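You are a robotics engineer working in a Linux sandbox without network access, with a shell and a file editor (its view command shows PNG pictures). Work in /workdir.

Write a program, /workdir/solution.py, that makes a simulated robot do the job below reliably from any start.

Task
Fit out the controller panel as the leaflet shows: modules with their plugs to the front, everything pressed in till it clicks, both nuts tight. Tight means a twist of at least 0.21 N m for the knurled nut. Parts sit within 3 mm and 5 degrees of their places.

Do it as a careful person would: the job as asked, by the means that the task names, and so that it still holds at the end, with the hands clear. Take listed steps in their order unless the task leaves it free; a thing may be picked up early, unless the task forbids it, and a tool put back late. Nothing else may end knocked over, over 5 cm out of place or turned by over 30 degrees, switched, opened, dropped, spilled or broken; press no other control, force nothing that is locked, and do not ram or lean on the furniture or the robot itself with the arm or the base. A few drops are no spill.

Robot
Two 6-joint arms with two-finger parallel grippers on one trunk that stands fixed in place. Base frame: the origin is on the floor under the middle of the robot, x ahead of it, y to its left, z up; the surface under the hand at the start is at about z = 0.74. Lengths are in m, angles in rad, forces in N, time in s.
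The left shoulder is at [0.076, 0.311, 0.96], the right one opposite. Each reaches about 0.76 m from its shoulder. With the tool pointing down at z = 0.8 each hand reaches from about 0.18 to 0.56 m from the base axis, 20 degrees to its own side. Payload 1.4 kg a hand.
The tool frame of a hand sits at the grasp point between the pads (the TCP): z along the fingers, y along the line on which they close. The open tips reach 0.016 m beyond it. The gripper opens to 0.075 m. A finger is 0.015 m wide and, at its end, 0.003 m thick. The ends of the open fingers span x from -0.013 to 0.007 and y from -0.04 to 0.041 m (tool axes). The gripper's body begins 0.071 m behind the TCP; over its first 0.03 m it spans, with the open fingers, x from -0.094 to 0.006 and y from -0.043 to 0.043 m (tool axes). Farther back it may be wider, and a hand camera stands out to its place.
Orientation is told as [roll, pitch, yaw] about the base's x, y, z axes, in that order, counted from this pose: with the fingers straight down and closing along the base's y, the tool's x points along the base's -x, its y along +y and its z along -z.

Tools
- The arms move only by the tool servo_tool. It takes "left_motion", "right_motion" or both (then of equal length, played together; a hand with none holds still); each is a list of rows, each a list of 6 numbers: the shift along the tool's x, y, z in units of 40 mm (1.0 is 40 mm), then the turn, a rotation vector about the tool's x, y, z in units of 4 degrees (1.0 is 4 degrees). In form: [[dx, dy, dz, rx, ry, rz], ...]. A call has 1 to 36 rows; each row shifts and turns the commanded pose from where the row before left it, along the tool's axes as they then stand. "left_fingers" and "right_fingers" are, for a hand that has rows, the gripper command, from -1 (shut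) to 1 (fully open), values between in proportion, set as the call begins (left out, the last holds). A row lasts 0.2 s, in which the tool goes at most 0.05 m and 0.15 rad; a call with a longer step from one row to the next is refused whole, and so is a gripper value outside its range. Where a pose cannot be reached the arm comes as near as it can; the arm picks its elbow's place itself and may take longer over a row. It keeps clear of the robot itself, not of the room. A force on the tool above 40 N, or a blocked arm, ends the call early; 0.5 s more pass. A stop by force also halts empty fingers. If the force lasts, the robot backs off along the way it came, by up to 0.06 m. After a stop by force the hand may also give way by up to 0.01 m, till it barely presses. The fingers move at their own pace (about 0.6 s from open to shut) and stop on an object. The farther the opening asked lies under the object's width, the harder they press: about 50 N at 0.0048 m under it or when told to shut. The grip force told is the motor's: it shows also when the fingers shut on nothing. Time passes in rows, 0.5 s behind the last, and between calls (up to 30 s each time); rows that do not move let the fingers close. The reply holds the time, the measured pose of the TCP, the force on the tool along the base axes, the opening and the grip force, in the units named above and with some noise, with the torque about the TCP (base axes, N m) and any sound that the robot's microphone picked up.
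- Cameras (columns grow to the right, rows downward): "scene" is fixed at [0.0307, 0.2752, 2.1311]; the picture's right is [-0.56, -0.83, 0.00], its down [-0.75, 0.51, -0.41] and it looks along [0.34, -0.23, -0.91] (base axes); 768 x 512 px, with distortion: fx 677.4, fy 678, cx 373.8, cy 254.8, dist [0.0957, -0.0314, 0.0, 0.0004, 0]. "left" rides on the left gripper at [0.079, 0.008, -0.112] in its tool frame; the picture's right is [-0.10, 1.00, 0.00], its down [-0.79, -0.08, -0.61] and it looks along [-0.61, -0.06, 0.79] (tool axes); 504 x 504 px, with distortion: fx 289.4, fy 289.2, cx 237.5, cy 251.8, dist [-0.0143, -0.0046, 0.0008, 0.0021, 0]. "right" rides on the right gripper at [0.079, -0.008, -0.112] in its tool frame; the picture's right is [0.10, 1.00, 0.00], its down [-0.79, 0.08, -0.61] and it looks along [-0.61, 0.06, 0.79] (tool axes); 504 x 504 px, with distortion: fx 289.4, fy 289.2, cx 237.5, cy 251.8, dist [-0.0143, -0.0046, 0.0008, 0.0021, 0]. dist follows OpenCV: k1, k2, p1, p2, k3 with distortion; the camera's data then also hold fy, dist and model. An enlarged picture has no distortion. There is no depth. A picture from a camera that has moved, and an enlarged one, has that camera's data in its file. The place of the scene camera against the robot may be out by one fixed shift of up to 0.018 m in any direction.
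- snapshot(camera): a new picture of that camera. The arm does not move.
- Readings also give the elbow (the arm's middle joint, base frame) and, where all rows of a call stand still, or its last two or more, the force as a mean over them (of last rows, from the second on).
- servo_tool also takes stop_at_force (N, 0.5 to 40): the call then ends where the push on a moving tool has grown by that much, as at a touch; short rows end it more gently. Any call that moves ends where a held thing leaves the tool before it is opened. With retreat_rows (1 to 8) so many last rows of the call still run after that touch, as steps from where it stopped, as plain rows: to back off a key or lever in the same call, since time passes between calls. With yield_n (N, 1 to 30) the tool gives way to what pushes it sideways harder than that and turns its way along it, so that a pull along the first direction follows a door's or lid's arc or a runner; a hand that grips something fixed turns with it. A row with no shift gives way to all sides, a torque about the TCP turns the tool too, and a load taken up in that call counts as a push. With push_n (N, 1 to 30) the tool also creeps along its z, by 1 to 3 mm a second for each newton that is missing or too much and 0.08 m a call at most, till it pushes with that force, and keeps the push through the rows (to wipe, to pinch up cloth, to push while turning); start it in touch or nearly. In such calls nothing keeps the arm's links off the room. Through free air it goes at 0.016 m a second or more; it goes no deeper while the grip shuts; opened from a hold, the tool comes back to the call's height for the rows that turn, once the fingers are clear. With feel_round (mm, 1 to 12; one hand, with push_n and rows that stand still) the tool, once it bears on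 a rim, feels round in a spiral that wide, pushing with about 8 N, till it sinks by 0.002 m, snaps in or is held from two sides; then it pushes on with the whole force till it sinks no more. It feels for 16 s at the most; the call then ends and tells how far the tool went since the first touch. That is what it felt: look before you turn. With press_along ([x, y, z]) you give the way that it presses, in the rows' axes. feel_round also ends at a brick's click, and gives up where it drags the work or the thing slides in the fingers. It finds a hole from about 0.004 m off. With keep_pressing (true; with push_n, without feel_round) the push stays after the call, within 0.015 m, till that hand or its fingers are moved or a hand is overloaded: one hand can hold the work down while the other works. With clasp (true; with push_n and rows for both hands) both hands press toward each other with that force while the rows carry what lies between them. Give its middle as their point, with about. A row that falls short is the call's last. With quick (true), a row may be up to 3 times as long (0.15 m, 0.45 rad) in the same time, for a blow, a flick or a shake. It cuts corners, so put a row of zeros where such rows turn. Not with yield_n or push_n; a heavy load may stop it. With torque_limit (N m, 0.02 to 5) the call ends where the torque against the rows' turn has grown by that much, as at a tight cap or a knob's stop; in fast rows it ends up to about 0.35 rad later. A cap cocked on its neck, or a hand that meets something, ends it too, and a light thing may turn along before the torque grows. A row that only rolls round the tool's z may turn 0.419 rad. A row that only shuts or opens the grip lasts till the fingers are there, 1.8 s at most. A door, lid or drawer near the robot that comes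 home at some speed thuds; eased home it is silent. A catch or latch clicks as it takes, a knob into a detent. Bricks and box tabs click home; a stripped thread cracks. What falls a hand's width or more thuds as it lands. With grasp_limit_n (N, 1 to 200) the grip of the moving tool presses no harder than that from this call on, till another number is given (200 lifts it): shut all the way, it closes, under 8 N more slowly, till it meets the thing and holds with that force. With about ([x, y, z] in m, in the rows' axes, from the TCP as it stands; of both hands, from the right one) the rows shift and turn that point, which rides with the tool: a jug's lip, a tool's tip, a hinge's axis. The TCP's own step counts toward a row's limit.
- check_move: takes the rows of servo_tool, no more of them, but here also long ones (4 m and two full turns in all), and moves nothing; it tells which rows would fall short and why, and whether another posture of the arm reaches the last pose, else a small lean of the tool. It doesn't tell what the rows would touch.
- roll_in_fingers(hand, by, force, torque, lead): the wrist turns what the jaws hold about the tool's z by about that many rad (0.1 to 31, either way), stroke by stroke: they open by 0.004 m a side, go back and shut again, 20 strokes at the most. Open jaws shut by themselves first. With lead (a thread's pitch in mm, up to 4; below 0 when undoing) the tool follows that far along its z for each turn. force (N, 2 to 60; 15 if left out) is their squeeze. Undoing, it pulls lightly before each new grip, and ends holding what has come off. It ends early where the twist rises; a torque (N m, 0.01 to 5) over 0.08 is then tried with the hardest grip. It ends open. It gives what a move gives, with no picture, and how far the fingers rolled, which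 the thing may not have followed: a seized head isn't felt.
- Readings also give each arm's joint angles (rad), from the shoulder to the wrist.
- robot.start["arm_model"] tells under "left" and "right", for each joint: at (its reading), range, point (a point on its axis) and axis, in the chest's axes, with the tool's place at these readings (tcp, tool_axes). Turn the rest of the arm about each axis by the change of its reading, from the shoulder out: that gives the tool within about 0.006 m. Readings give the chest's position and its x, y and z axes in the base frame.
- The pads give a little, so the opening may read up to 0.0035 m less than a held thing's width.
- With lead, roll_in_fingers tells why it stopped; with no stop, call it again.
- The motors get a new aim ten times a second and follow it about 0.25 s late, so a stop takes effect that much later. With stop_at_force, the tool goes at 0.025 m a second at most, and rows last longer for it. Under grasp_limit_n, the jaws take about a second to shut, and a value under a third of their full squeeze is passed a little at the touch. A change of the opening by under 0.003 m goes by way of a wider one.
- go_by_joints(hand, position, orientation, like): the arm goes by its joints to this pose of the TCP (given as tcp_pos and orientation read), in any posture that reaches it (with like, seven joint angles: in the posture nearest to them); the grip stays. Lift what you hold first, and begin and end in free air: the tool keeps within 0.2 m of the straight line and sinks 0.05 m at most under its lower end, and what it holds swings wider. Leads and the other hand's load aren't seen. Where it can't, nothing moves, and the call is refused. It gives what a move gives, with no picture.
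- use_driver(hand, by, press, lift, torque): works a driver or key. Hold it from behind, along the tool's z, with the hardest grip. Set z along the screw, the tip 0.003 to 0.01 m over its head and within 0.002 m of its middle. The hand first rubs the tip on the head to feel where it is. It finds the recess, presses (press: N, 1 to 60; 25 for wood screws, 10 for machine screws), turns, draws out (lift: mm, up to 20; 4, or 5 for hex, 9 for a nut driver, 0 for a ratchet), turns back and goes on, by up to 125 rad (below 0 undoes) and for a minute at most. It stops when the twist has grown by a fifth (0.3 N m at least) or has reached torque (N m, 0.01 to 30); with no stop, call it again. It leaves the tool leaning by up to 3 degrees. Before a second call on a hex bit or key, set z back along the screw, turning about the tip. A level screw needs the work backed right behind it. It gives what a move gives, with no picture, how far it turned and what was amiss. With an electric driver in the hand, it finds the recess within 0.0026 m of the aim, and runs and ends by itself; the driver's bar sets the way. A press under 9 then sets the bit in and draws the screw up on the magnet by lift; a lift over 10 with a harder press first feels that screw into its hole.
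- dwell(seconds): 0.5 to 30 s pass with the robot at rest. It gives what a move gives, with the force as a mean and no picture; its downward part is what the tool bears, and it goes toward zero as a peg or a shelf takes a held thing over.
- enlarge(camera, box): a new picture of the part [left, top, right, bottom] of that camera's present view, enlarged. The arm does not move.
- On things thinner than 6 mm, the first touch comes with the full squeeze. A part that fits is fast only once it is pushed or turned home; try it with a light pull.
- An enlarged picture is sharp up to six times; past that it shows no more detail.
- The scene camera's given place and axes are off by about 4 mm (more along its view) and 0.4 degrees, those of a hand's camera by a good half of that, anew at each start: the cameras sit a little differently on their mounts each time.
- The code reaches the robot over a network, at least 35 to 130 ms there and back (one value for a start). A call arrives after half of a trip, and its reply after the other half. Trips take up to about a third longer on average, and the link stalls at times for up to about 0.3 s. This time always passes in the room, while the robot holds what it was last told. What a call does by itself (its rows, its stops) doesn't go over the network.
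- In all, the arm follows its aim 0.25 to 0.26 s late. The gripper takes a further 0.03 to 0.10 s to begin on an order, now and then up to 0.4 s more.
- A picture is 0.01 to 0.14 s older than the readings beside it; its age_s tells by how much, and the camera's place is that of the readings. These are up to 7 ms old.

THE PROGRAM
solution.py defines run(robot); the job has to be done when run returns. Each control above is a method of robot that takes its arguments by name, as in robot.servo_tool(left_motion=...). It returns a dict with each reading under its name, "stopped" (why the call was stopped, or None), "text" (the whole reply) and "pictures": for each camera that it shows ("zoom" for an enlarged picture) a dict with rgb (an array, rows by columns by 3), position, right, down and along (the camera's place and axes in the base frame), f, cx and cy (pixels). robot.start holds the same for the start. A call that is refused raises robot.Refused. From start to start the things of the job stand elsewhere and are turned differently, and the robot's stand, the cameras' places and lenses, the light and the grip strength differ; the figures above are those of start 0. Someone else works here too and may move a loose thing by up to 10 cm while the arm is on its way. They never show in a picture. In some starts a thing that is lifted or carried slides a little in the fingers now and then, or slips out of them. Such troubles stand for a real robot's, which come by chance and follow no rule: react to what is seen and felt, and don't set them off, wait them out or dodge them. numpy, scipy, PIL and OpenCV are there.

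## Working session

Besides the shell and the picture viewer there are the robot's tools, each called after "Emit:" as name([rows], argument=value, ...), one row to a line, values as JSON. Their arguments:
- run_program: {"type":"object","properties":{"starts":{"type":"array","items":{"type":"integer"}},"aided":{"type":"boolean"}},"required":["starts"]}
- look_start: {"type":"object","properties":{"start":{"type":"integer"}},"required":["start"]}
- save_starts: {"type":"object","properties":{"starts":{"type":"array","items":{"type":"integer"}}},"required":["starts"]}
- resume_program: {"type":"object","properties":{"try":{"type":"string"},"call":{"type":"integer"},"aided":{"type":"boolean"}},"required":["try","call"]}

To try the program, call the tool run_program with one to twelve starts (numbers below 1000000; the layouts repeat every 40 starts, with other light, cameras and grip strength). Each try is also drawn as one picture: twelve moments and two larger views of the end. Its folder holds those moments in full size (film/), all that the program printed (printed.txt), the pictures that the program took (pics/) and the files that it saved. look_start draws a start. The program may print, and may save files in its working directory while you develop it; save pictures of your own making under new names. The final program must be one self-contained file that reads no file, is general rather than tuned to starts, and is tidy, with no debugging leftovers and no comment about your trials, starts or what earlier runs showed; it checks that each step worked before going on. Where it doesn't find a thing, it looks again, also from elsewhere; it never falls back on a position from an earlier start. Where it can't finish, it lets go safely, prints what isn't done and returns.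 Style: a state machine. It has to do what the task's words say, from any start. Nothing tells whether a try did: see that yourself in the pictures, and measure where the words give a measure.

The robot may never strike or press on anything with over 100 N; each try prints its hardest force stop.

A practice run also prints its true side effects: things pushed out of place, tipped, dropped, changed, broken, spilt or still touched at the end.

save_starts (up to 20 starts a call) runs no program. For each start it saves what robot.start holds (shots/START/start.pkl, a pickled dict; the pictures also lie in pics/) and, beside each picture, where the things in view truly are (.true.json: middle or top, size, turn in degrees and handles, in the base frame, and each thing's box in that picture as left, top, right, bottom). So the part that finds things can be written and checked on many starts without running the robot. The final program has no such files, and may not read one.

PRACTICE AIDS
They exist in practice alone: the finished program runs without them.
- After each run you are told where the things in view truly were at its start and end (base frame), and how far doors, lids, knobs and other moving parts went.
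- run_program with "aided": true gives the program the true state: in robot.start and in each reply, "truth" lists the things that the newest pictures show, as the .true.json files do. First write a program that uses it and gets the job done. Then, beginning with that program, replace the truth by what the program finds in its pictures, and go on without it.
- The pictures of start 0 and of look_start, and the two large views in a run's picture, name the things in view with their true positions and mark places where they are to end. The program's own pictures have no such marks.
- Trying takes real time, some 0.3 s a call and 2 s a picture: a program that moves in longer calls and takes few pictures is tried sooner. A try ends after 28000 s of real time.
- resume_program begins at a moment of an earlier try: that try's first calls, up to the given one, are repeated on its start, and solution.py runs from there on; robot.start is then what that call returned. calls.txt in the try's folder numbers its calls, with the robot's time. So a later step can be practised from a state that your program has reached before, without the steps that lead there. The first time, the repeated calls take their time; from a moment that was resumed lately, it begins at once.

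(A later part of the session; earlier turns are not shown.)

```bash
cd /workdir; cat src/c_parts.py; cat src/a_geo.py
```

```text
# ---------------------------------------------------------------- the things of the job (mm)

PAINT = {
    "grey": (115, 122, 128), "white": (215, 218, 218), "yellow": (200, 175, 40), "blue": (45, 90, 185),
    "red": (175, 50, 48), "orange": (220, 125, 45), "teal": (40, 150, 158), "green": (60, 155, 72),
    "black": (46, 47, 50), "socket": (75, 72, 72), "plate": (185, 180, 165), "steel": (155, 158, 155),
    "brass": (182, 143, 47), "mirror": (0, 0, 0),
}

# The panel's frame lies in the middle of its plate, on the table, with x pointing away from the robot.
BAYS = [(43.5, 62.0 - 31.0 * i, 16.0) for i in range(5)]
RELAY_SOCKETS = [(-46.6, 96.0 - 30.0 * i, 19.4) for i in range(4)]
FUSE_HOLDERS = [(-46.6, -72.0 - 26.0 * i, 21.4) for i in range(3)]
STUDS = [(-46.6, 128.0), (-46.6, -26.0)]
STUD_SHOULDER = 54.1
STUD_TOP = 78.0
BAR_HOLE = 77.0
MODULE_SOCKET = -12.6


def panel_shape():
    shape = Shape().box((7.4, 79.2), around(0, 83.8), (3, BAYS[0][2]), PAINT["black"])
    shape.box(around(1, 84), around(0, 154), (0, 3), PAINT["plate"], creases=False)
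    for x, y, z in BAYS:
        shape.opening(rectangle(around(x, 23.1), around(y, 11.25)), z, PAINT["black"])
    for x, y, z in RELAY_SOCKETS:
        shape.box(around(x, 22.9), around(y, 12.9), (3, z), PAINT["socket"])
        for side in (-1, 1):
            shape.opening(rectangle(around(x, 9.05), around(y + side * 6.5, 1.12)), z, PAINT["socket"])
    for x, y, z in FUSE_HOLDERS:
        shape.box(around(x, 19.8), around(y, 7.9), (3, z), PAINT["black"])
        for side in (-1, 1):
            shape.opening(rectangle(around(x + side * 7.95, 4.2), around(y, 0.92)), z, PAINT["black"])
    for side in (-1, 1):
        shape.box((21.1, 65.1), sorted((side * 101.0, side * 125.4)), (3, 29.5), PAINT["steel"])
        shape.box((21.1, 65.1), sorted((side * 125.4, side * 137.6)), (3, 29.5), PAINT["blue"])
    for x, y in STUDS:
        shape.prism(polygon(x, y, 7, 6), 3, STUD_SHOULDER, PAINT["steel"])
        shape.prism(polygon(x, y, 4, 16), STUD_SHOULDER, STUD_TOP, PAINT["steel"], smooth=True, creases=False)
    return shape


def module_shape(paint):
    shape = Shape().box(around(0, 28), around(0, 14), (10, 64), paint, radius=1.0)
    shape.box(around(0, 22), around(0, 11), (0, 10), PAINT["black"])
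    return shape.opening(rectangle(around(MODULE_SOCKET, 9.6), around(0, 6.25)), 64, paint)


def plug_shape(paint):
    shape = Shape().box(around(0, 12), around(0, 9), (6, 21.8), paint, radius=1.0)
    return shape.box(around(0, 8), around(0, 6), (0, 6), PAINT["black"])


def relay_shape(paint):
    shape = Shape().box(around(0, 14), around(0, 11), (8.6, 40), paint, radius=1.3)
    shape.box(around(0, 14), around(0, 11), (6, 8.6), PAINT["black"])
    for side in (-1, 1):
        shape.box(around(0, 8), around(side * 6.5, 0.8), (0, 6), None)
    return shape


def fuse_shape(paint):
    shape = Shape().box(around(0, 14.5), around(0, 4.5), (11, 32), paint, radius=1.1)
    for side in (-1, 1):
        shape.box(around(side * 7.9, 3.9), around(0, 0.8), (0, 11), None)
    return shape


def bar_shape(paint):
    shape = Shape().box(around(0, 91), around(0, 11), (0, 8), paint, radius=0.5)
    for side in (-1, 1):
        shape.opening(polygon(side * BAR_HOLE, 0, 4.6, 12), 8, paint)
    return shape


def nut_shape(paint):
    shape = Shape().prism(polygon(0, 0, 12.85, 24), 7, 15.1, paint, smooth=True)
    shape.prism(polygon(0, 0, 13.85, 24), 5.05, 14.2, paint, smooth=True, creases=False, flanks=PAINT["mirror"])
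    shape.prism(polygon(0, 0, 8, 12), 0, 7, paint, smooth=True, creases=False)
    return shape.opening(polygon(0, 0, 4.4, 12), 15.1, paint)


def rack_shape(length, height):
    shape = Shape().box(around(0, 20), around(0, length / 2), (0, height), PAINT["black"])
    for side in (-1, 1):
        shape.box(around(0, 7), sorted((side * length / 2, side * (length / 2 + 11))), (0, 3), PAINT["black"])
    return shape


def rest_shape():
    shape = Shape().box(around(0, 6), around(0, 41), (0, 3), PAINT["black"])
    for side in (-1, 1):
        shape.box(around(0, 20), around(side * 45, 4), (0, 10), PAINT["black"])
    return shape


@dataclasses.dataclass(frozen=True)
class Kind:
    """A sort of part. Its frame lies under its middle."""

    name: str
    make: object
    height: float
    foot: float  # how far it reaches into its socket
    touch: float  # how far above its seat it first meets the panel
    catch: float  # how far above its seat it stays till it is pressed or screwed home
    period: float  # the turn after which it looks the same
    depths: tuple  # how far under its top the fingertips may go
    skews: tuple = (0,)  # by how many degrees the fingers may come down askew and turn it as they shut


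MODULE = Kind("module", module_shape, 64, 10, 10, 4, 2 * np.pi, (20, 17, 14), (0, -20, 20))
PLUG = Kind("plug", plug_shape, 22, 6, 6, 4, np.pi, (13.5, 11))
RELAY = Kind("relay", relay_shape, 40, 5.6, 6, 4, np.pi, (20, 17, 14, 11))
FUSE = Kind("fuse", fuse_shape, 32, 11, 11, 4, np.pi, (17, 14, 7.5))
BAR = Kind("bar", bar_shape, 8, 0, STUD_TOP - STUD_SHOULDER, 0, np.pi, (13, 10, 6.5), (0, -15, 15, -30, 30, -45, 45))
NUT = Kind("nut", nut_shape, 15.1, 0, STUD_TOP - STUD_SHOULDER - BAR.height, 7, 0, (13,))


class Thing:
    """Something on the table, with its pose and the doubt about that pose as far as they are known."""

    def __init__(self, name, shape, loose=False):
        self.name, self.shape, self.loose = name, shape, loose
        self.pose = self.doubt = None

    def lies(self, pose, doubt=None):
        self.pose, self.doubt = pose, doubt
        return self


class Part(Thing):
    """A part to be fitted, with its seat in the panel's frame."""

    def __init__(self, kind, colour, panel, x, y, rim, yaw=0.0):
        super().__init__(f"{colour} {kind.name}", kind.make(PAINT[colour]), True)
        self.kind, self.colour, self.panel = kind, colour, panel
        self.seat = shift(x, y, rim - kind.foot) @ yawed(yaw)

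    @property
    def goal(self):
        return self.panel.pose @ self.seat

    @property
    def footing(self):
        """Its pose as it would be if it lay level."""
        up = self.pose[:3, :3] @ upward_axis(self.pose)
        middle = apply(self.pose, self.shape.solids[0][2].mean(0))
        level = nudged(self.pose, np.r_[0, 0, 0, turn_between(up, UP)], middle)
        low = [apply(pose, self.shape.corners)[:, 2].min() for pose in (self.pose, level)]
        return raised(level, max(low[0], TABLE_Z) - low[1])

    @property
    def started(self):
        """Whether it stands in its socket or on its stud, be it home or not."""
        off = self.off_seat(self.pose)
        return (np.abs(off[:2]).max() < 4 * MM and off[2] < 0.93 * self.kind.touch * MM
                and np.linalg.norm(off[3:]) < 12 * DEG)

    def nearest_seat(self, pose):
        """The seat, turned as near to a pose as the part's symmetry lets it be."""
        yaw = yaw_of(inv(self.goal) @ pose)
        return self.goal @ yawed(yaw - (wrapped(yaw, self.kind.period) if self.kind.period else 0))

    def off_seat(self, pose):
        return gap(self.nearest_seat(pose), pose)


def parts_list(panel):
    """The parts in the leaflet's order."""
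    colours = ("grey", "white", "yellow", "blue", "red")
    modules = [Part(MODULE, colour, panel, *bay) for colour, bay in zip(colours, BAYS)]
    plugs = [Part(PLUG, colour, panel, x + MODULE_SOCKET, y, z - MODULE.foot + MODULE.height)
             for colour, (x, y, z) in zip(colours, BAYS)]
    relays = [Part(RELAY, colour, panel, *socket)
              for colour, socket in zip(("orange", "teal", "teal", "orange"), RELAY_SOCKETS)]
    fuses = [Part(FUSE, colour, panel, *holder) for colour, holder in zip(("yellow", "green", "red"), FUSE_HOLDERS)]
    bar = Part(BAR, "steel", panel, *np.mean(STUDS, 0), STUD_SHOULDER, np.pi / 2)
    nuts = [Part(NUT, "brass", panel, *stud, STUD_SHOULDER + BAR.height) for stud in STUDS]
    return modules + plugs + relays + fuses + [bar] + nuts


# ---------------------------------------------------------------- the gripper (mm, in the tool's frame)

FINGER_TIP = np.array([7.0, 0.0, 16.0])
PAD = np.array([(x, 0, z) for x in np.arange(-23, 7.1, 1.5) for z in np.arange(-14, 16.1, 1.5)
                if x > max(-15 + 0.91 * (z - 3.7), -15 + 0.6 * (z - 3.7))])


@functools.lru_cache(maxsize=None)
def gripper_shape(opening, camera=True):
    """The gripper, with or without its camera, at an opening in whole millimetres."""
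    shape = Shape()
    knee = [(7.2, 0, -11.3), (7.2, 7.5, -11.3), (-24, 0, -11.3), (-24, 7.5, -11.3)]
    tip = [(7, 0, 16), (7, 2.9, 16), (-3.8, 0, 16), (-3.8, 2.9, 16), (-15, 0, 3.7), (-15, 5, 3.7)]
    root = [(7.2, 0, -66), (7.2, 26, -66), (7.2, 26, -55), (-42, 0, -40), (-75, 0, -66), (-75, 26, -66)]
    for side, piece in itertools.product((-1, 1), (tip + knee, knee + root)):
        shape.hull([(x, side * (y + opening / 2), z) for x, y, z in piece])
    shape.box((-94, 8), around(0, 45), (-101, -64), None)
    shape.box((-80, -8), around(0, 36), (-190, -101), None)
    if not camera:
        return shape
    shape.box((-8, 70), around(0, 12), (-135, -105), None)
    cube = np.array(list(itertools.product((-14, 14), (-22, 22), (-26, 2))))
    return shape.hull(cube @ turn([0, -37.6 * DEG, 0]).T + (79, 0, -112))


def finger_edges(opening):
    """Those edges of the two fingers that the hand's camera sees."""
    shape = Shape()
    outline = np.array([(-41.6, 0, -40), (-14.9, 0, 3.7), (-3.75, 0, 15.8), (7, 0, 16), (7, 2.84, 16),
                        (7.2, 7.5, -11.3), (7.2, 25.7, -55)]) * MM
    for side in (-1, 1):
        line = (outline + (0, opening / 2, 0)) * (1, side, 1)
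        for i, ends in enumerate(zip(line, line[1:])):
            face = (0, -side, 0) if i < 3 else (1, 0, 0)
            shape.edge(*ends[::-side], face, face, PAINT["black"], 0, True)
    return shape
import collections
import contextlib
import dataclasses
import functools
import itertools

import cv2
import numpy as np
from scipy import ndimage
from scipy.spatial import ConvexHull
from scipy.spatial.transform import Rotation

MM = 1e-3
DEG = np.pi / 180
TABLE_Z = 0.74
UP = np.array([0.0, 0.0, 1.0])
TOOL_DOWN = np.diag([-1.0, 1.0, -1.0])
HANDS = ("left", "right")


# ---------------------------------------------------------------- poses

def unit(v):
    v = np.asarray(v, float)
    return v / np.maximum(np.linalg.norm(v, axis=-1, keepdims=True), 1e-12)


def turn(rotvec):
    return cv2.Rodrigues(np.asarray(rotvec, float))[0]


def turn_of(R):
    return Rotation.from_matrix(R).as_rotvec()


def turned_about(axis, angle, v):
    angle = np.asarray(angle)[..., None]
    along = (v @ axis)[..., None] * axis
    return along + (v - along) * np.cos(angle) + np.cross(axis, v) * np.sin(angle)


def angle_about(axis, u, v):
    """The turn about the axis that takes u toward v."""
    return np.arctan2(np.cross(u, v) @ axis, (u * v).sum(-1) - (u @ axis) * (v @ axis))


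def turn_between(u, v):
    axis = unit(np.cross(u, v))
    return axis * angle_about(axis, u, v)


def frame(p=(0, 0, 0), R=None):
    T = np.eye(4)
    T[:3, 3] = p
    if R is not None:
        T[:3, :3] = R
    return T


def shift(x=0.0, y=0.0, z=0.0):
    """A shift given in millimetres."""
    return frame(np.array([x, y, z]) * MM)


def yawed(angle):
    return frame(R=turn(UP * angle))


def leaning(yaw, lean):
    """Tool turn with the closing line level and the tips leaning away from the camera."""
    return frame(R=turn(UP * yaw) @ turn([0, -lean, 0]) @ TOOL_DOWN)


def inv(T):
    return frame(-T[:3, :3].T @ T[:3, 3], T[:3, :3].T)


def apply(T, points):
    return np.asarray(points) @ T[:3, :3].T + T[:3, 3]


def nudged(T, step, pivot=None):
    """T shifted by step[:3] and turned by step[3:] about the pivot (outer axes)."""
    pivot = T[:3, 3] if pivot is None else pivot
    R = turn(step[3:])
    return frame(pivot + step[:3] + R @ (T[:3, 3] - pivot), R @ T[:3, :3])


def gap(T, goal):
    """The step that nudges T onto the goal."""
    return np.r_[goal[:3, 3] - T[:3, 3], turn_of(goal[:3, :3] @ T[:3, :3].T)]


def gap_at(T, goal, pivot):
    """The step that nudges T onto the goal about a pivot."""
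    return np.r_[apply(goal @ inv(T), pivot) - pivot, gap(T, goal)[3:]]


def between(T, goal, share):
    return nudged(T, gap(T, goal) * share)


def raised(T, height):
    return frame(UP * height) @ T


def yaw_of(T):
    return np.arctan2(T[1, 0] - T[0, 1], T[0, 0] + T[1, 1])


def tilt_of(T):
    return np.arccos(np.clip(T[2, 2], -1, 1))


def upward_axis(T):
    axis = np.abs(T[2, :3]).argmax()
    return tuple(np.eye(3)[axis] * np.sign(T[2, axis]))


def wrapped(angle, period=2 * np.pi):
    return (angle + period / 2) % period - period / 2


def ramp(x, low, high):
    return np.clip((x - low) / (high - low), 0, 1)
```

```bash
cd /workdir; cat src/f_find.py; cat at1.py; cat devtail.py; cat plan.py; cat pw.py | head -80
```

```text
# ---------------------------------------------------------------- searching the table

WORK_AREA = np.array([[0.17, -0.62], [0.92, 0.62]])
MAT_HUE = 165.0
HUES = {"red": (1, 15), "orange": (26, 10), "yellow": (49, 14), "green": (128, 20), "teal": (186, 11),
        "blue": (221, 20), "mat": (MAT_HUE, 12)}
TINTS = ["dark", "pale", *HUES]


def tints(rgb, mat_hue=MAT_HUE, mat_level=110.0):
    """How much each pixel looks like each tint, judged against the mat's hue and brightness."""
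    hue, vivid, value = np.moveaxis(cv2.cvtColor(np.asarray(rgb, np.float32), cv2.COLOR_RGB2HSV), -1, 0)
    hue = hue - (mat_hue - MAT_HUE) * ramp(np.abs(hue - mat_hue), 60, 30)
    level = value / mat_level
    vivid = ramp(vivid, 0.3, 0.45) * ramp(level, 0.15, 0.3)
    maps = [(1 - vivid) * ramp(level, 0.95, 0.65), (1 - vivid) * ramp(level, 0.5, 0.75)]
    maps += [vivid / (1 + (wrapped(hue - middle, 360) / width) ** 6) for middle, width in HUES.values()]
    return np.array(maps, np.float32)


@functools.lru_cache(maxsize=None)
def tint_of(colour):
    return int(tints([[colour]]).argmax())


class Overview(Picture):
    """Pictures taken from one spot, redrawn as one view straight down on the work area."""

    def __init__(self, pictures, pixel=0.8 * MM):
        eye = pictures[0].eye
        columns, rows = ((WORK_AREA[1] - WORK_AREA[0]) / pixel).astype(int)[::-1]
        cy, cx = (WORK_AREA[1] - eye[:2]) / pixel
        super().__init__({"rgb": np.zeros((rows, columns, 3)), "position": eye, "right": (0, -1, 0), "down": (-1, 0, 0),
                          "along": (0, 0, -1), "f": (eye[2] - TABLE_Z) / pixel, "cx": cx, "cy": cy})
        self.cell = 2 * pixel
        grid = np.mgrid[:rows, :columns].transpose(1, 2, 0)
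        points = np.dstack([WORK_AREA[1] - grid * pixel, np.full((rows, columns), TABLE_Z)]).astype(np.float32)
        shown = np.zeros((rows, columns), bool)
        for picture in pictures:
            pixels = picture.project(points)
            inside = picture.inside(pixels, 1)
            colours = picture.sample(pixels[inside])
            both = shown[inside]
            self.rgb[inside] = colours * (self.rgb[inside][both].mean() / colours[both].mean() if both.any() else 1)
            shown |= inside
        small = cv2.resize(self.rgb, (columns // 2, rows // 2), interpolation=cv2.INTER_AREA)
        hue, vivid, value = np.moveaxis(cv2.cvtColor(small, cv2.COLOR_RGB2HSV), -1, 0)
        mat = (vivid > 0.4) & (np.abs(hue - MAT_HUE) < 22) & (value > 20)
        if not mat.any():
            mat = value > 0
        near = cv2.GaussianBlur(np.dstack([value * mat, mat]).astype(np.float32), (0, 0), 30)
        level = (near[..., 0] + 0.02 * np.median(value[mat])) / (near[..., 1] + 0.02)
        self.tints = tints(small, np.median(hue[mat]), level) * shown[:rows // 2 * 2:2, :columns // 2 * 2:2]

    def lightness(self, shape, pose):
        """How bright the top of a shape's first solid is."""
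        corners = apply(pose, shape.solids[0][2])
        top = corners[np.argsort(-corners[:, 2])[:4]]
        points = (top.mean(0) + np.linspace(0.3, 0.85, 4)[:, None, None] * (top - top.mean(0))).reshape(-1, 3)
        return np.median(self.sample(self.project(points)).mean(1))

    def cells(self, points):
        """Where the points lie in the maps of the tints."""
        return self.project(points) / 2 - 0.25

    def point_at(self, cell, height):
        ray = self.rays(2 * np.asarray(cell, float) + 0.5)[0]
        return self.eye + ray * (TABLE_Z + height - self.eye[2]) / ray[2]

    def draw(self, bodies, corner=(0, 0), size=None):
        """The tint that the shapes would show in each cell, or -1."""
        drawing = np.full(self.tints.shape[1:] if size is None else size[::-1], -1, np.int8)
        solids = [(apply(pose, solid[2]), paint) for shape, pose in bodies
                  for solid, paint in zip(shape.solids, shape.paints) if paint is not None]
        for points, paint in sorted(solids, key=lambda solid: solid[0][:, 2].max()):
            hull = cv2.convexHull(np.round((self.cells(points).clip(-2000, 2000) - corner) * 8).astype(np.int32))
            cv2.fillConvexPoly(drawing, hull, tint_of(paint), cv2.LINE_8, 3)
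        return drawing


def resting_poses(thing):
    """The ways in which a thing can lie on the table, as poses around the spot under its first solid."""
    attitudes = [((0, 0, 0), thing.kind.period if thing.loose else 2 * np.pi)]
    if thing.loose and thing.kind is BAR:
        attitudes += [((30 * DEG, 0, 0), 2 * np.pi)]
    elif thing.loose and thing.kind.foot:
        attitudes += [((np.pi / 2, 0, 0), 2 * np.pi), ((0, np.pi / 2, 0), 2 * np.pi)]
    step = min(20 * DEG, 14 * MM / np.linalg.norm(thing.shape.corners[:, :2], axis=1).max())
    poses = []
    for rotvec, period in attitudes:
        middle = turn(rotvec) @ thing.shape.solids[0][2].mean(0)
        lying = frame(-np.r_[middle[:2], (thing.shape.corners @ turn(rotvec).T)[:, 2].min()], turn(rotvec))
        poses += [yawed(yaw) @ lying for yaw in np.linspace(0, period, max(1, round(period / step)), endpoint=False)]
    return poses


def likely_poses(view, thing, known):
    """Blob by blob, the poses at which the thing would best explain the colours that no known thing explains."""
    shape = thing.shape
    explained = view.draw([(other.shape, other.pose) for other in known])
    free = {tint: view.tints[tint] * (1 - cv2.dilate((explained == tint).astype(np.uint8), np.ones((3, 3))))
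            for tint in dict.fromkeys(tint_of(paint) for paint in shape.paints if paint is not None)}
    if thing.loose and TINTS.index("pale") in free:
        pale = free[TINTS.index("pale")]
        sheets = cv2.morphologyEx(np.uint8(ndimage.binary_fill_holes(pale > 0.4)), cv2.MORPH_OPEN, np.ones((40, 40)))
        pale *= 1 - cv2.dilate(sheets, np.ones((7, 7)))
    width = np.median(np.ptp(shape.solids[0][2], axis=0)) / view.cell
    main = next(iter(free.values()))
    blobs = cv2.GaussianBlur(main, (0, 0), 0.3 * width) - cv2.GaussianBlur(main, (0, 0), 0.8 * width)
    peaks = np.argwhere((blobs == ndimage.maximum_filter(blobs, int(width))) & (blobs > 0.06))
    border = int(4 * np.ptp(shape.corners, axis=0).max() / view.cell) + 20
    free = {tint: np.pad(values, border) for tint, values in free.items()}
    for peak in sorted(peaks, key=lambda peak: -blobs[tuple(peak)])[:16]:
        found = []
        for resting in resting_poses(thing):
            height = apply(resting, shape.solids[0][2])[:, 2].mean()
            spot = view.point_at(peak[::-1], height)
            pose = frame((*spot[:2], TABLE_Z)) @ resting
            cells = view.cells(apply(pose, shape.corners))
            corner, size = cells.min(0).astype(int) - 4, np.ptp(cells, axis=0).astype(int) + 10
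            leeway = size.max() // 2 - 4
            if size.max() + leeway > border:
                continue
            (left, top), (right, bottom) = corner - leeway + border, corner + size + leeway + border
            stamp = view.draw([(shape, pose)], corner, size)
            ring = cv2.dilate((stamp >= 0).astype(np.uint8), np.ones((7, 7))) > (stamp >= 0)
            score = sum(cv2.matchTemplate(values[top:bottom, left:right],
                                          np.float32((stamp == tint) / (stamp >= 0).sum() - 0.8 * ring / ring.sum()),
                                          cv2.TM_CCORR) for tint, values in free.items())
            _, fill, _, slide = cv2.minMaxLoc(score)
            found.append((fill, frame(view.point_at(peak[::-1] + slide - leeway, height) - spot) @ pose))
        yield [entry for entry in sorted(found, key=lambda entry: -entry[0])[:4] if entry[0] > 0.25]


def bar_support(pose, rests):
    """The bar lies level on both blocks of its rest or on the table; else it may lean any way."""
    level = tilt_of(pose) < 0.1
    line = apply(pose, np.outer(np.linspace(-88, 88, 60), (MM, 0, 0)))
    for rest in rests if level else ():
        line = apply(inv(rest.pose), line)
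        borne = np.array([rest.shape.top_under(point) > 5 * MM for point in line])
        if borne[:28].any() and borne[32:].any():
            return 10 * MM, doubt_of((10, 8, 1), (6, 1, 6), pose[:3, :3]), 1.0
        if (np.abs(line[:, :2]) > (35 * MM, 60 * MM)).any(1).all():
            return 0.0, doubt_of((10, 8, 0.5), (1, 0.5, 6), pose[:3, :3]), 1.0
    return 5 * MM * level, doubt_of((10, 8, 5), (10, 3, 6), pose[:3, :3]), 1.0


def support(thing, pose, known):
    """How far a resting pose has to be lifted onto what lies under it, the doubt about it then, and its odds."""
    if not thing.loose:
        return 0.0, doubt_of((8, 8, 0.3), (0.2, 0.2, 6)), 1.0
    if thing.kind is BAR:
        return bar_support(pose, [other for other in known if other.name == "rest"])
    middle = apply(pose, thing.shape.corners.mean(0))
    for other in known:
        top = other.shape.top_under(apply(inv(other.pose), middle))
        if not other.loose and top > 0:
            if other.name == f"{thing.kind.name} rack" and tilt_of(pose) < 0.1:
                return top - thing.kind.foot * MM, doubt_of((8, 8, 0.5), (0.7, 0.7, 8)), 1.0
            return top, doubt_of((8, 8, 5), (12, 12, 12)), 0.87
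    return 0.0, doubt_of((8, 8, 0.5), (0.7, 0.7, 12)), 1.0


def search(view, thing, known):
    """Looks for a thing all over a view; gives the best fit, with its score lowered where colours don't fit."""
    others = [(other.shape, other.pose, -0.5 * MM) for other in known]
    best = Fit(None)
    for poses in likely_poses(view, thing, known):
        for fill, pose in poses:
            height, doubt, odds = support(thing, pose, known)
            ray = view.eye - pose[:3, 3]
            pose = frame(ray * height / ray[2]) @ pose
            fit = fit_pose([view], thing.shape, pose, doubt, others, (7, 4, 3))
            fit.score *= odds * min(1.0, 0.4 + fill) * (0.8 + 0.2 * fill)
            best = fit if fit.score > best.score else best
        if best.score > 0.85:
            break
    return best
from ov import *
import re
KINDS={k.name:k for k in (MODULE,PLUG,RELAY,FUSE,BAR,NUT)}
def lookalikes(kind):
    body=kind.make(PAINT['grey']).solids[0][2]; size=np.ptp(body,axis=0); out=[]
    for R in Rotation.create_group('O').as_matrix().round():
        if np.abs(np.log(np.abs(R)@size/size)).max()<0.43 and not any(np.allclose(R@turn(UP*kind.period),T[:3,:3],atol=.01) for T in out):
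            out.append(frame(body.mean(0)-R@body.mean(0),R))
    return out
res=[]
for run in sys.argv[1:]:
    R=rec(run); st=None
    for l in open(f'runs/{run}/log.txt'):
        m=re.search(r'== (\w+)',l)
        if m: st=m[1]; first=True
        m=re.search(r'fit#(\d+) (\w+) (\w+) ',l)
        if m and st=='pick' and first and m[3] in('module','plug','relay','fuse'):
            first=False; i=int(m[1]); pics,S,O,L=look(run,R,i); kind=KINDS[m[3]]
            if L['score']<.4: continue
            S=kind.make(PAINT[m[2]]); t=time.process_time()
            fits=[fit_pose(pics,S,L['pose']@T,doubt_of(6,3),O,(14,8,4,3),pivot=apply(L['pose'],S.solids[0][2].mean(0))) for T in lookalikes(kind)]
            res.append((run,i,m[2],m[3],L['score'],[(f.score,f.count,turn_of((inv(L['pose'])@f.pose)[:3,:3])/DEG,mmdeg(gap(L['pose']@T,f.pose))) for f,T in zip(fits,lookalikes(kind))],[np.allclose(T,np.eye(4)) for T in lookalikes(kind)],time.process_time()-t))
pickle.dump(res,open('v/at.pkl','wb'))


# ======== development instrumentation (not part of the final program)
import pickle as _pickle, time as _time, traceback as _tb
_LOG = open('log.txt', 'w'); _REC = []; _N = [0]; _T = [0.0]; _LOOKS = []
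np.set_printoptions(precision=1, suppress=True, linewidth=220)
def log(*a):
    print(f'[{_N[0]} {_T[0]:.0f}s]', *a, file=_LOG, flush=True)
def md(v): return np.r_[v[:3] * 1e3, v[3:] / DEG]
def pr(T): return np.r_[T[:3, 3] * 1e3, turn_of(T[:3, :3]) / DEG]
_STD = ('t:', 'left_', 'right_', 'chest ', 'left joints', 'right joints')
class Spy:
    def __init__(s, robot): s._r = robot; s.start = robot.start; s.Refused = robot.Refused
    def __getattr__(s, name):
        def call(**k):
            r = getattr(s._r, name)(**k); _N[0] += 1; _T[0] = r.get('t', _T[0])
            for shot in r.get('pictures', {}).values(): shot['call'] = _N[0]
            _REC.append((name, k, {a: b if a != 'pictures' else {c: {e: f for e, f in d.items() if e != 'rgb'} for c, d in b.items()} for a, b in r.items()}))
            extra = [l for l in r['text'].split('\n') if l and not l.startswith(_STD + ('stops so far',))]
            if (extra and name not in ('snapshot', 'enlarge')) or r['stopped']: log('   >>', name, r['stopped'], ' | '.join(extra)[:400])
            return r
        return call
_pinit = Picture.__init__
def _pi(self, shot, *a, **k):
    _pinit(self, shot, *a, **k); self.call = shot.get('call', 0)
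Picture.__init__ = _pi
_find = find_pose
def find_pose(pictures, shape, guess, doubt, pivot, others=(), **k):
    t = _time.process_time(); f = _find(pictures, shape, guess, doubt, pivot, others, **k)
    name = next((th.name for th in _THINGS if th.shape is shape), '?')
    own = apply(inv(guess), pivot)
    log(f'   fit#{len(_LOOKS)} {name} {f.score:.2f}/{f.count} d', md(np.r_[apply(f.pose, own) - pivot, gap(guess, f.pose)[3:]]), 'prior', md(np.sqrt(np.diag(doubt))), 'post', md(np.sqrt(np.diag(f.doubt))) if f.doubt is not None else None, f'{_time.process_time() - t:.1f}s')
    _LOOKS.append(dict(name=name, pics=[(p.call, p.pose.copy(), p.grain) for p in pictures], shape=(shape.solids, shape.edges), guess=guess, doubt=doubt, pivot=pivot, pose=f.pose, score=f.score, post=f.doubt, others=[(o.solids, T, s) for o, T, s in others]))
    return f
_correct = Arm.correct; _FIX = []
def _co(self, thing, fit, point):
    _FIX.append(dict(side=self.side, name=thing.name, q=self.q.copy(), sense=self.sense.copy(), seen=inv(self.pose) @ fit.pose, pose=thing.pose.copy(), post=fit.doubt, point=point, call=_N[0], aim=self.aim.copy()))
    return _correct(self, thing, fit, point)
Arm.correct = _co
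_THINGS = []
_hinit = Hand.__init__
def _hi(self, robot, side, things):
    global _THINGS
    _THINGS = things; _hinit(self, robot, side, things)
Hand.__init__ = _hi
def _desc(m, part):
    if m is None: return 'NONE'
    G = m.target @ m.held; lean = np.degrees(np.arccos(-G[2, 2])); hd = lambda T: np.degrees(np.arctan2(-T[0, 1], T[1, 1]))
    tip = apply(m.held, FINGER_TIP * MM) / MM
    return (f"{m.hand.side} lean {lean:.0f} " + (f"from {hd(part.pose @ m.entry):.0f} " if part.pose is not None else '') + f"to {hd(G):.0f} tip {tip.round(0)} skew {np.degrees(np.linalg.norm(gap(m.entry, m.held)[3:])):.0f} "
            + (f'seat dz {(m.target[2, 3] - part.goal[2, 3]) / MM:.0f}' if np.linalg.norm(m.target[:2, 3] - part.goal[:2, 3]) < .01 else f'stand {pr(m.target)}') + f' cost {m.cost:.1f}')
def _wrap(name):
    inner = getattr(Job, name)
    def state(self):
        log(f'== {name}', self.part.name if self.part else '')
        t = _time.process_time(); nxt = inner(self); h = self.hand
        if name in ('survey', 'find', 'tour', 'look_around'):
            log('   ', ' | '.join(f'{th.name} {None if th.pose is None else pr(th.pose).round(0)}' for th in self.things if name == 'survey' or th is self.part or th.pose is None))
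        if name in ('plan', 'carry'): log('   ', _desc(self.move, self.part))
        if name == 'land' and self.miss is not None: log('    miss', md(self.miss), 'F', h.reading('wrist_force'))
        if name == 'push': log('    read', md(self.part.off_seat(h.pose @ h.hold)))
        if name == 'push' and h.heard('snap'): h.load_in_place()
        if name == 'regrip' and h.load: log('    regripped', round(h.opening, 1), 'depth', round(64 - apply(inv(h.hold), PAD * MM)[:, 2].min() * 1e3, 1), 'miss', md(self.miss))
        if name == 'pick' and h.load: log('    opening', round(h.opening, 1), 'hold vs plan', pr(self.move.held @ h.hold))
        if name in ('screw', 'reach_nut') and self.heights: log('    height', round(self.heights[-1], 2), 'start err', md(gap(self.strokes.start(self.heights[-1]), h.pose)))
        if name == 'check' and self.part.pose is not None: log('    off seat', md(self.part.off_seat(self.part.pose)))
        if _time.process_time() - t > 4: log(f'    cpu {_time.process_time() - t:.0f}s')
        if _T[0] > _LIMIT[0]: raise SystemExit
        return nxt
    state.__name__ = name; setattr(Job, name, state)
_finish = Job.finish
def _skip(self):
    if not self.waiting or self.panel.pose is None or not _SKIP: return _finish(self)
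    log('!!!! GIVING UP on', self.waiting[0].name); print('gave up on', self.waiting[0].name)
    self.tries.clear(); h = self.hand
    if h is not None:
        with contextlib.suppress(Trouble):
            if h.load: self.set_down()
        with contextlib.suppress(Trouble):
            h.load = None; h.send(h.q + h.lag[:, 0], min(h.opening + 12, 75), grasp_limit_n=200); h.glide([h.aloft(raised(h.pose, .03))], .5)
    p = self.waiting.pop(0)
    self.waiting[:] = [o for o in self.waiting if not (p.kind is MODULE and o.kind is PLUG and o.colour == p.colour)]
    return self.choose
_skip.__name__ = 'finish'; Job.finish = _skip
for _n, _f in list(vars(Job).items()):
    if callable(_f) and getattr(_f, '__code__', None) is not None and _f.__code__.co_argcount == 1 and _n not in ('run', 'scene_view', 'measure_nut', 'way_home') and not _n.startswith('_'): _wrap(_n)
_search = search
def search(view, thing, known):
    f = _search(view, thing, known); log(f'   search {thing.name} {f.score:.2f}'); return f
_lip = Hand.load_in_place
def _li(self):
    p = _lip(self); log('    in place', None if p is None else md(self.load.off_seat(p))); return p
Hand.load_in_place = _li
_tight = Strokes.tighten
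def _ti(self):
    h = self.hand; n = len(_REC); ok = _tight(self); s = h.side
    log('    tighten', ok, 'head', [round(np.degrees(r[s + '_orientation'][2]), 1) for _, _, r in _REC[n:]], 'open', [round(r[s + '_opening'] * 1e3, 1) for _, _, r in _REC[n:]], 'Tz', [r[s + '_wrist_torque'][2] for _, _, r in _REC[n:]]); return ok
Strokes.tighten = _ti
_dp = Descent.press
def _pp(self, force, step, steer=(0, 0), wiggle=0.0, twist=0.0):
    h = self.hand; a = h.pose; _dp(self, force, step, steer, wiggle, twist)
    W = np.linalg.solve(h.chain.jacobian(h.q, self.point).T, (h.aim - h.q - self.lead) * STIFFNESS)
    log(f'    pressed {h.side[0]} lean {np.degrees(np.arccos(-a[2, 2])):.0f} asked {force:.1f} step', np.asarray(step) * 1e3, 'got', W[:3], 'moved', md(gap(a, h.pose)))
Descent.press = _pp
_tr = Trouble.__init__
def _tro(self, *a): _tr(self, *a); log('    TROUBLE', *a)
Trouble.__init__ = _tro
_LIMIT = [800]; _SKIP = True
def _start_number(robot):
    p = np.array(robot.start['pictures']['scene']['position'])
    return next((n for n, q in _STARTS.items() if np.linalg.norm(p - q) < 1e-3), None)
_survey = Job.calibrate
def _sv(self):
    nxt = _survey(self); n = _start_number(self.robot); keep = _PLAN.get(n)
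    if keep is not None and len(self.waiting) == 20: self.waiting[:] = [self.waiting[i] for i in keep]
    return nxt
_sv.__name__ = 'calibrate'; Job.calibrate = _sv
_run = run
def run(robot):
    try: _run(Spy(robot))
    except SystemExit: print('dev time limit')
    except Exception: log(_tb.format_exc()); print(_tb.format_exc()[-600:])
    finally: _pickle.dump(dict(start={a: b for a, b in robot.start.items() if a != 'pictures'}, rec=_REC, looks=_LOOKS, fix=_FIX), open('rec.pkl', 'wb'))
_M = list(range(10)); _R = list(range(10, 17)); _B = [17, 18, 19]
_PLAN = {n: _M for n in (0, 2, 3, 8, 9, 11, 13, 14)}
_PLAN.update({n: _R + [17] for n in (5, 7, 10, 12)})
"""planning world: the first n parts fitted"""
from feas import world,Rb
from dev import *
def stage(n,k):
    r,panel,parts,things=world(n); H=[Hand(r,s,things) for s in HANDS]
    for p in parts[:k]:
        panel.shape=panel.shape.joined(p.shape,p.seat); things.remove(p)
    return H,panel,parts,things
def desc(m,part):
    if m is None: return 'NONE'
    G = m.target @ m.held; lean = np.degrees(np.arccos(-G[2, 2])); hd = lambda T: np.degrees(np.arctan2(-T[0, 1], T[1, 1]))
    tip = apply(m.held, FINGER_TIP * MM) / MM
    return (f"{m.hand.side[0]}{lean:.0f}@{hd(part.pose @ m.entry):.0f}>{hd(G):.0f} a{tip[0]:.0f},{tip[1]:.0f} d{part.kind.height-tip[2]:.0f} " + (f"sk{np.degrees(np.linalg.norm(gap(m.entry, m.held)[3:])):.0f} " if not np.allclose(m.entry,m.held) else '')
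            + (f'dz{(m.target[2, 3] - part.goal[2, 3]) / MM:.0f}' if np.linalg.norm(m.target[:2, 3] - part.goal[:2, 3]) < .01 else f'ST({m.target[0,3]:.2f},{m.target[1,3]:.2f})') + f' c{m.cost:.1f}')
```

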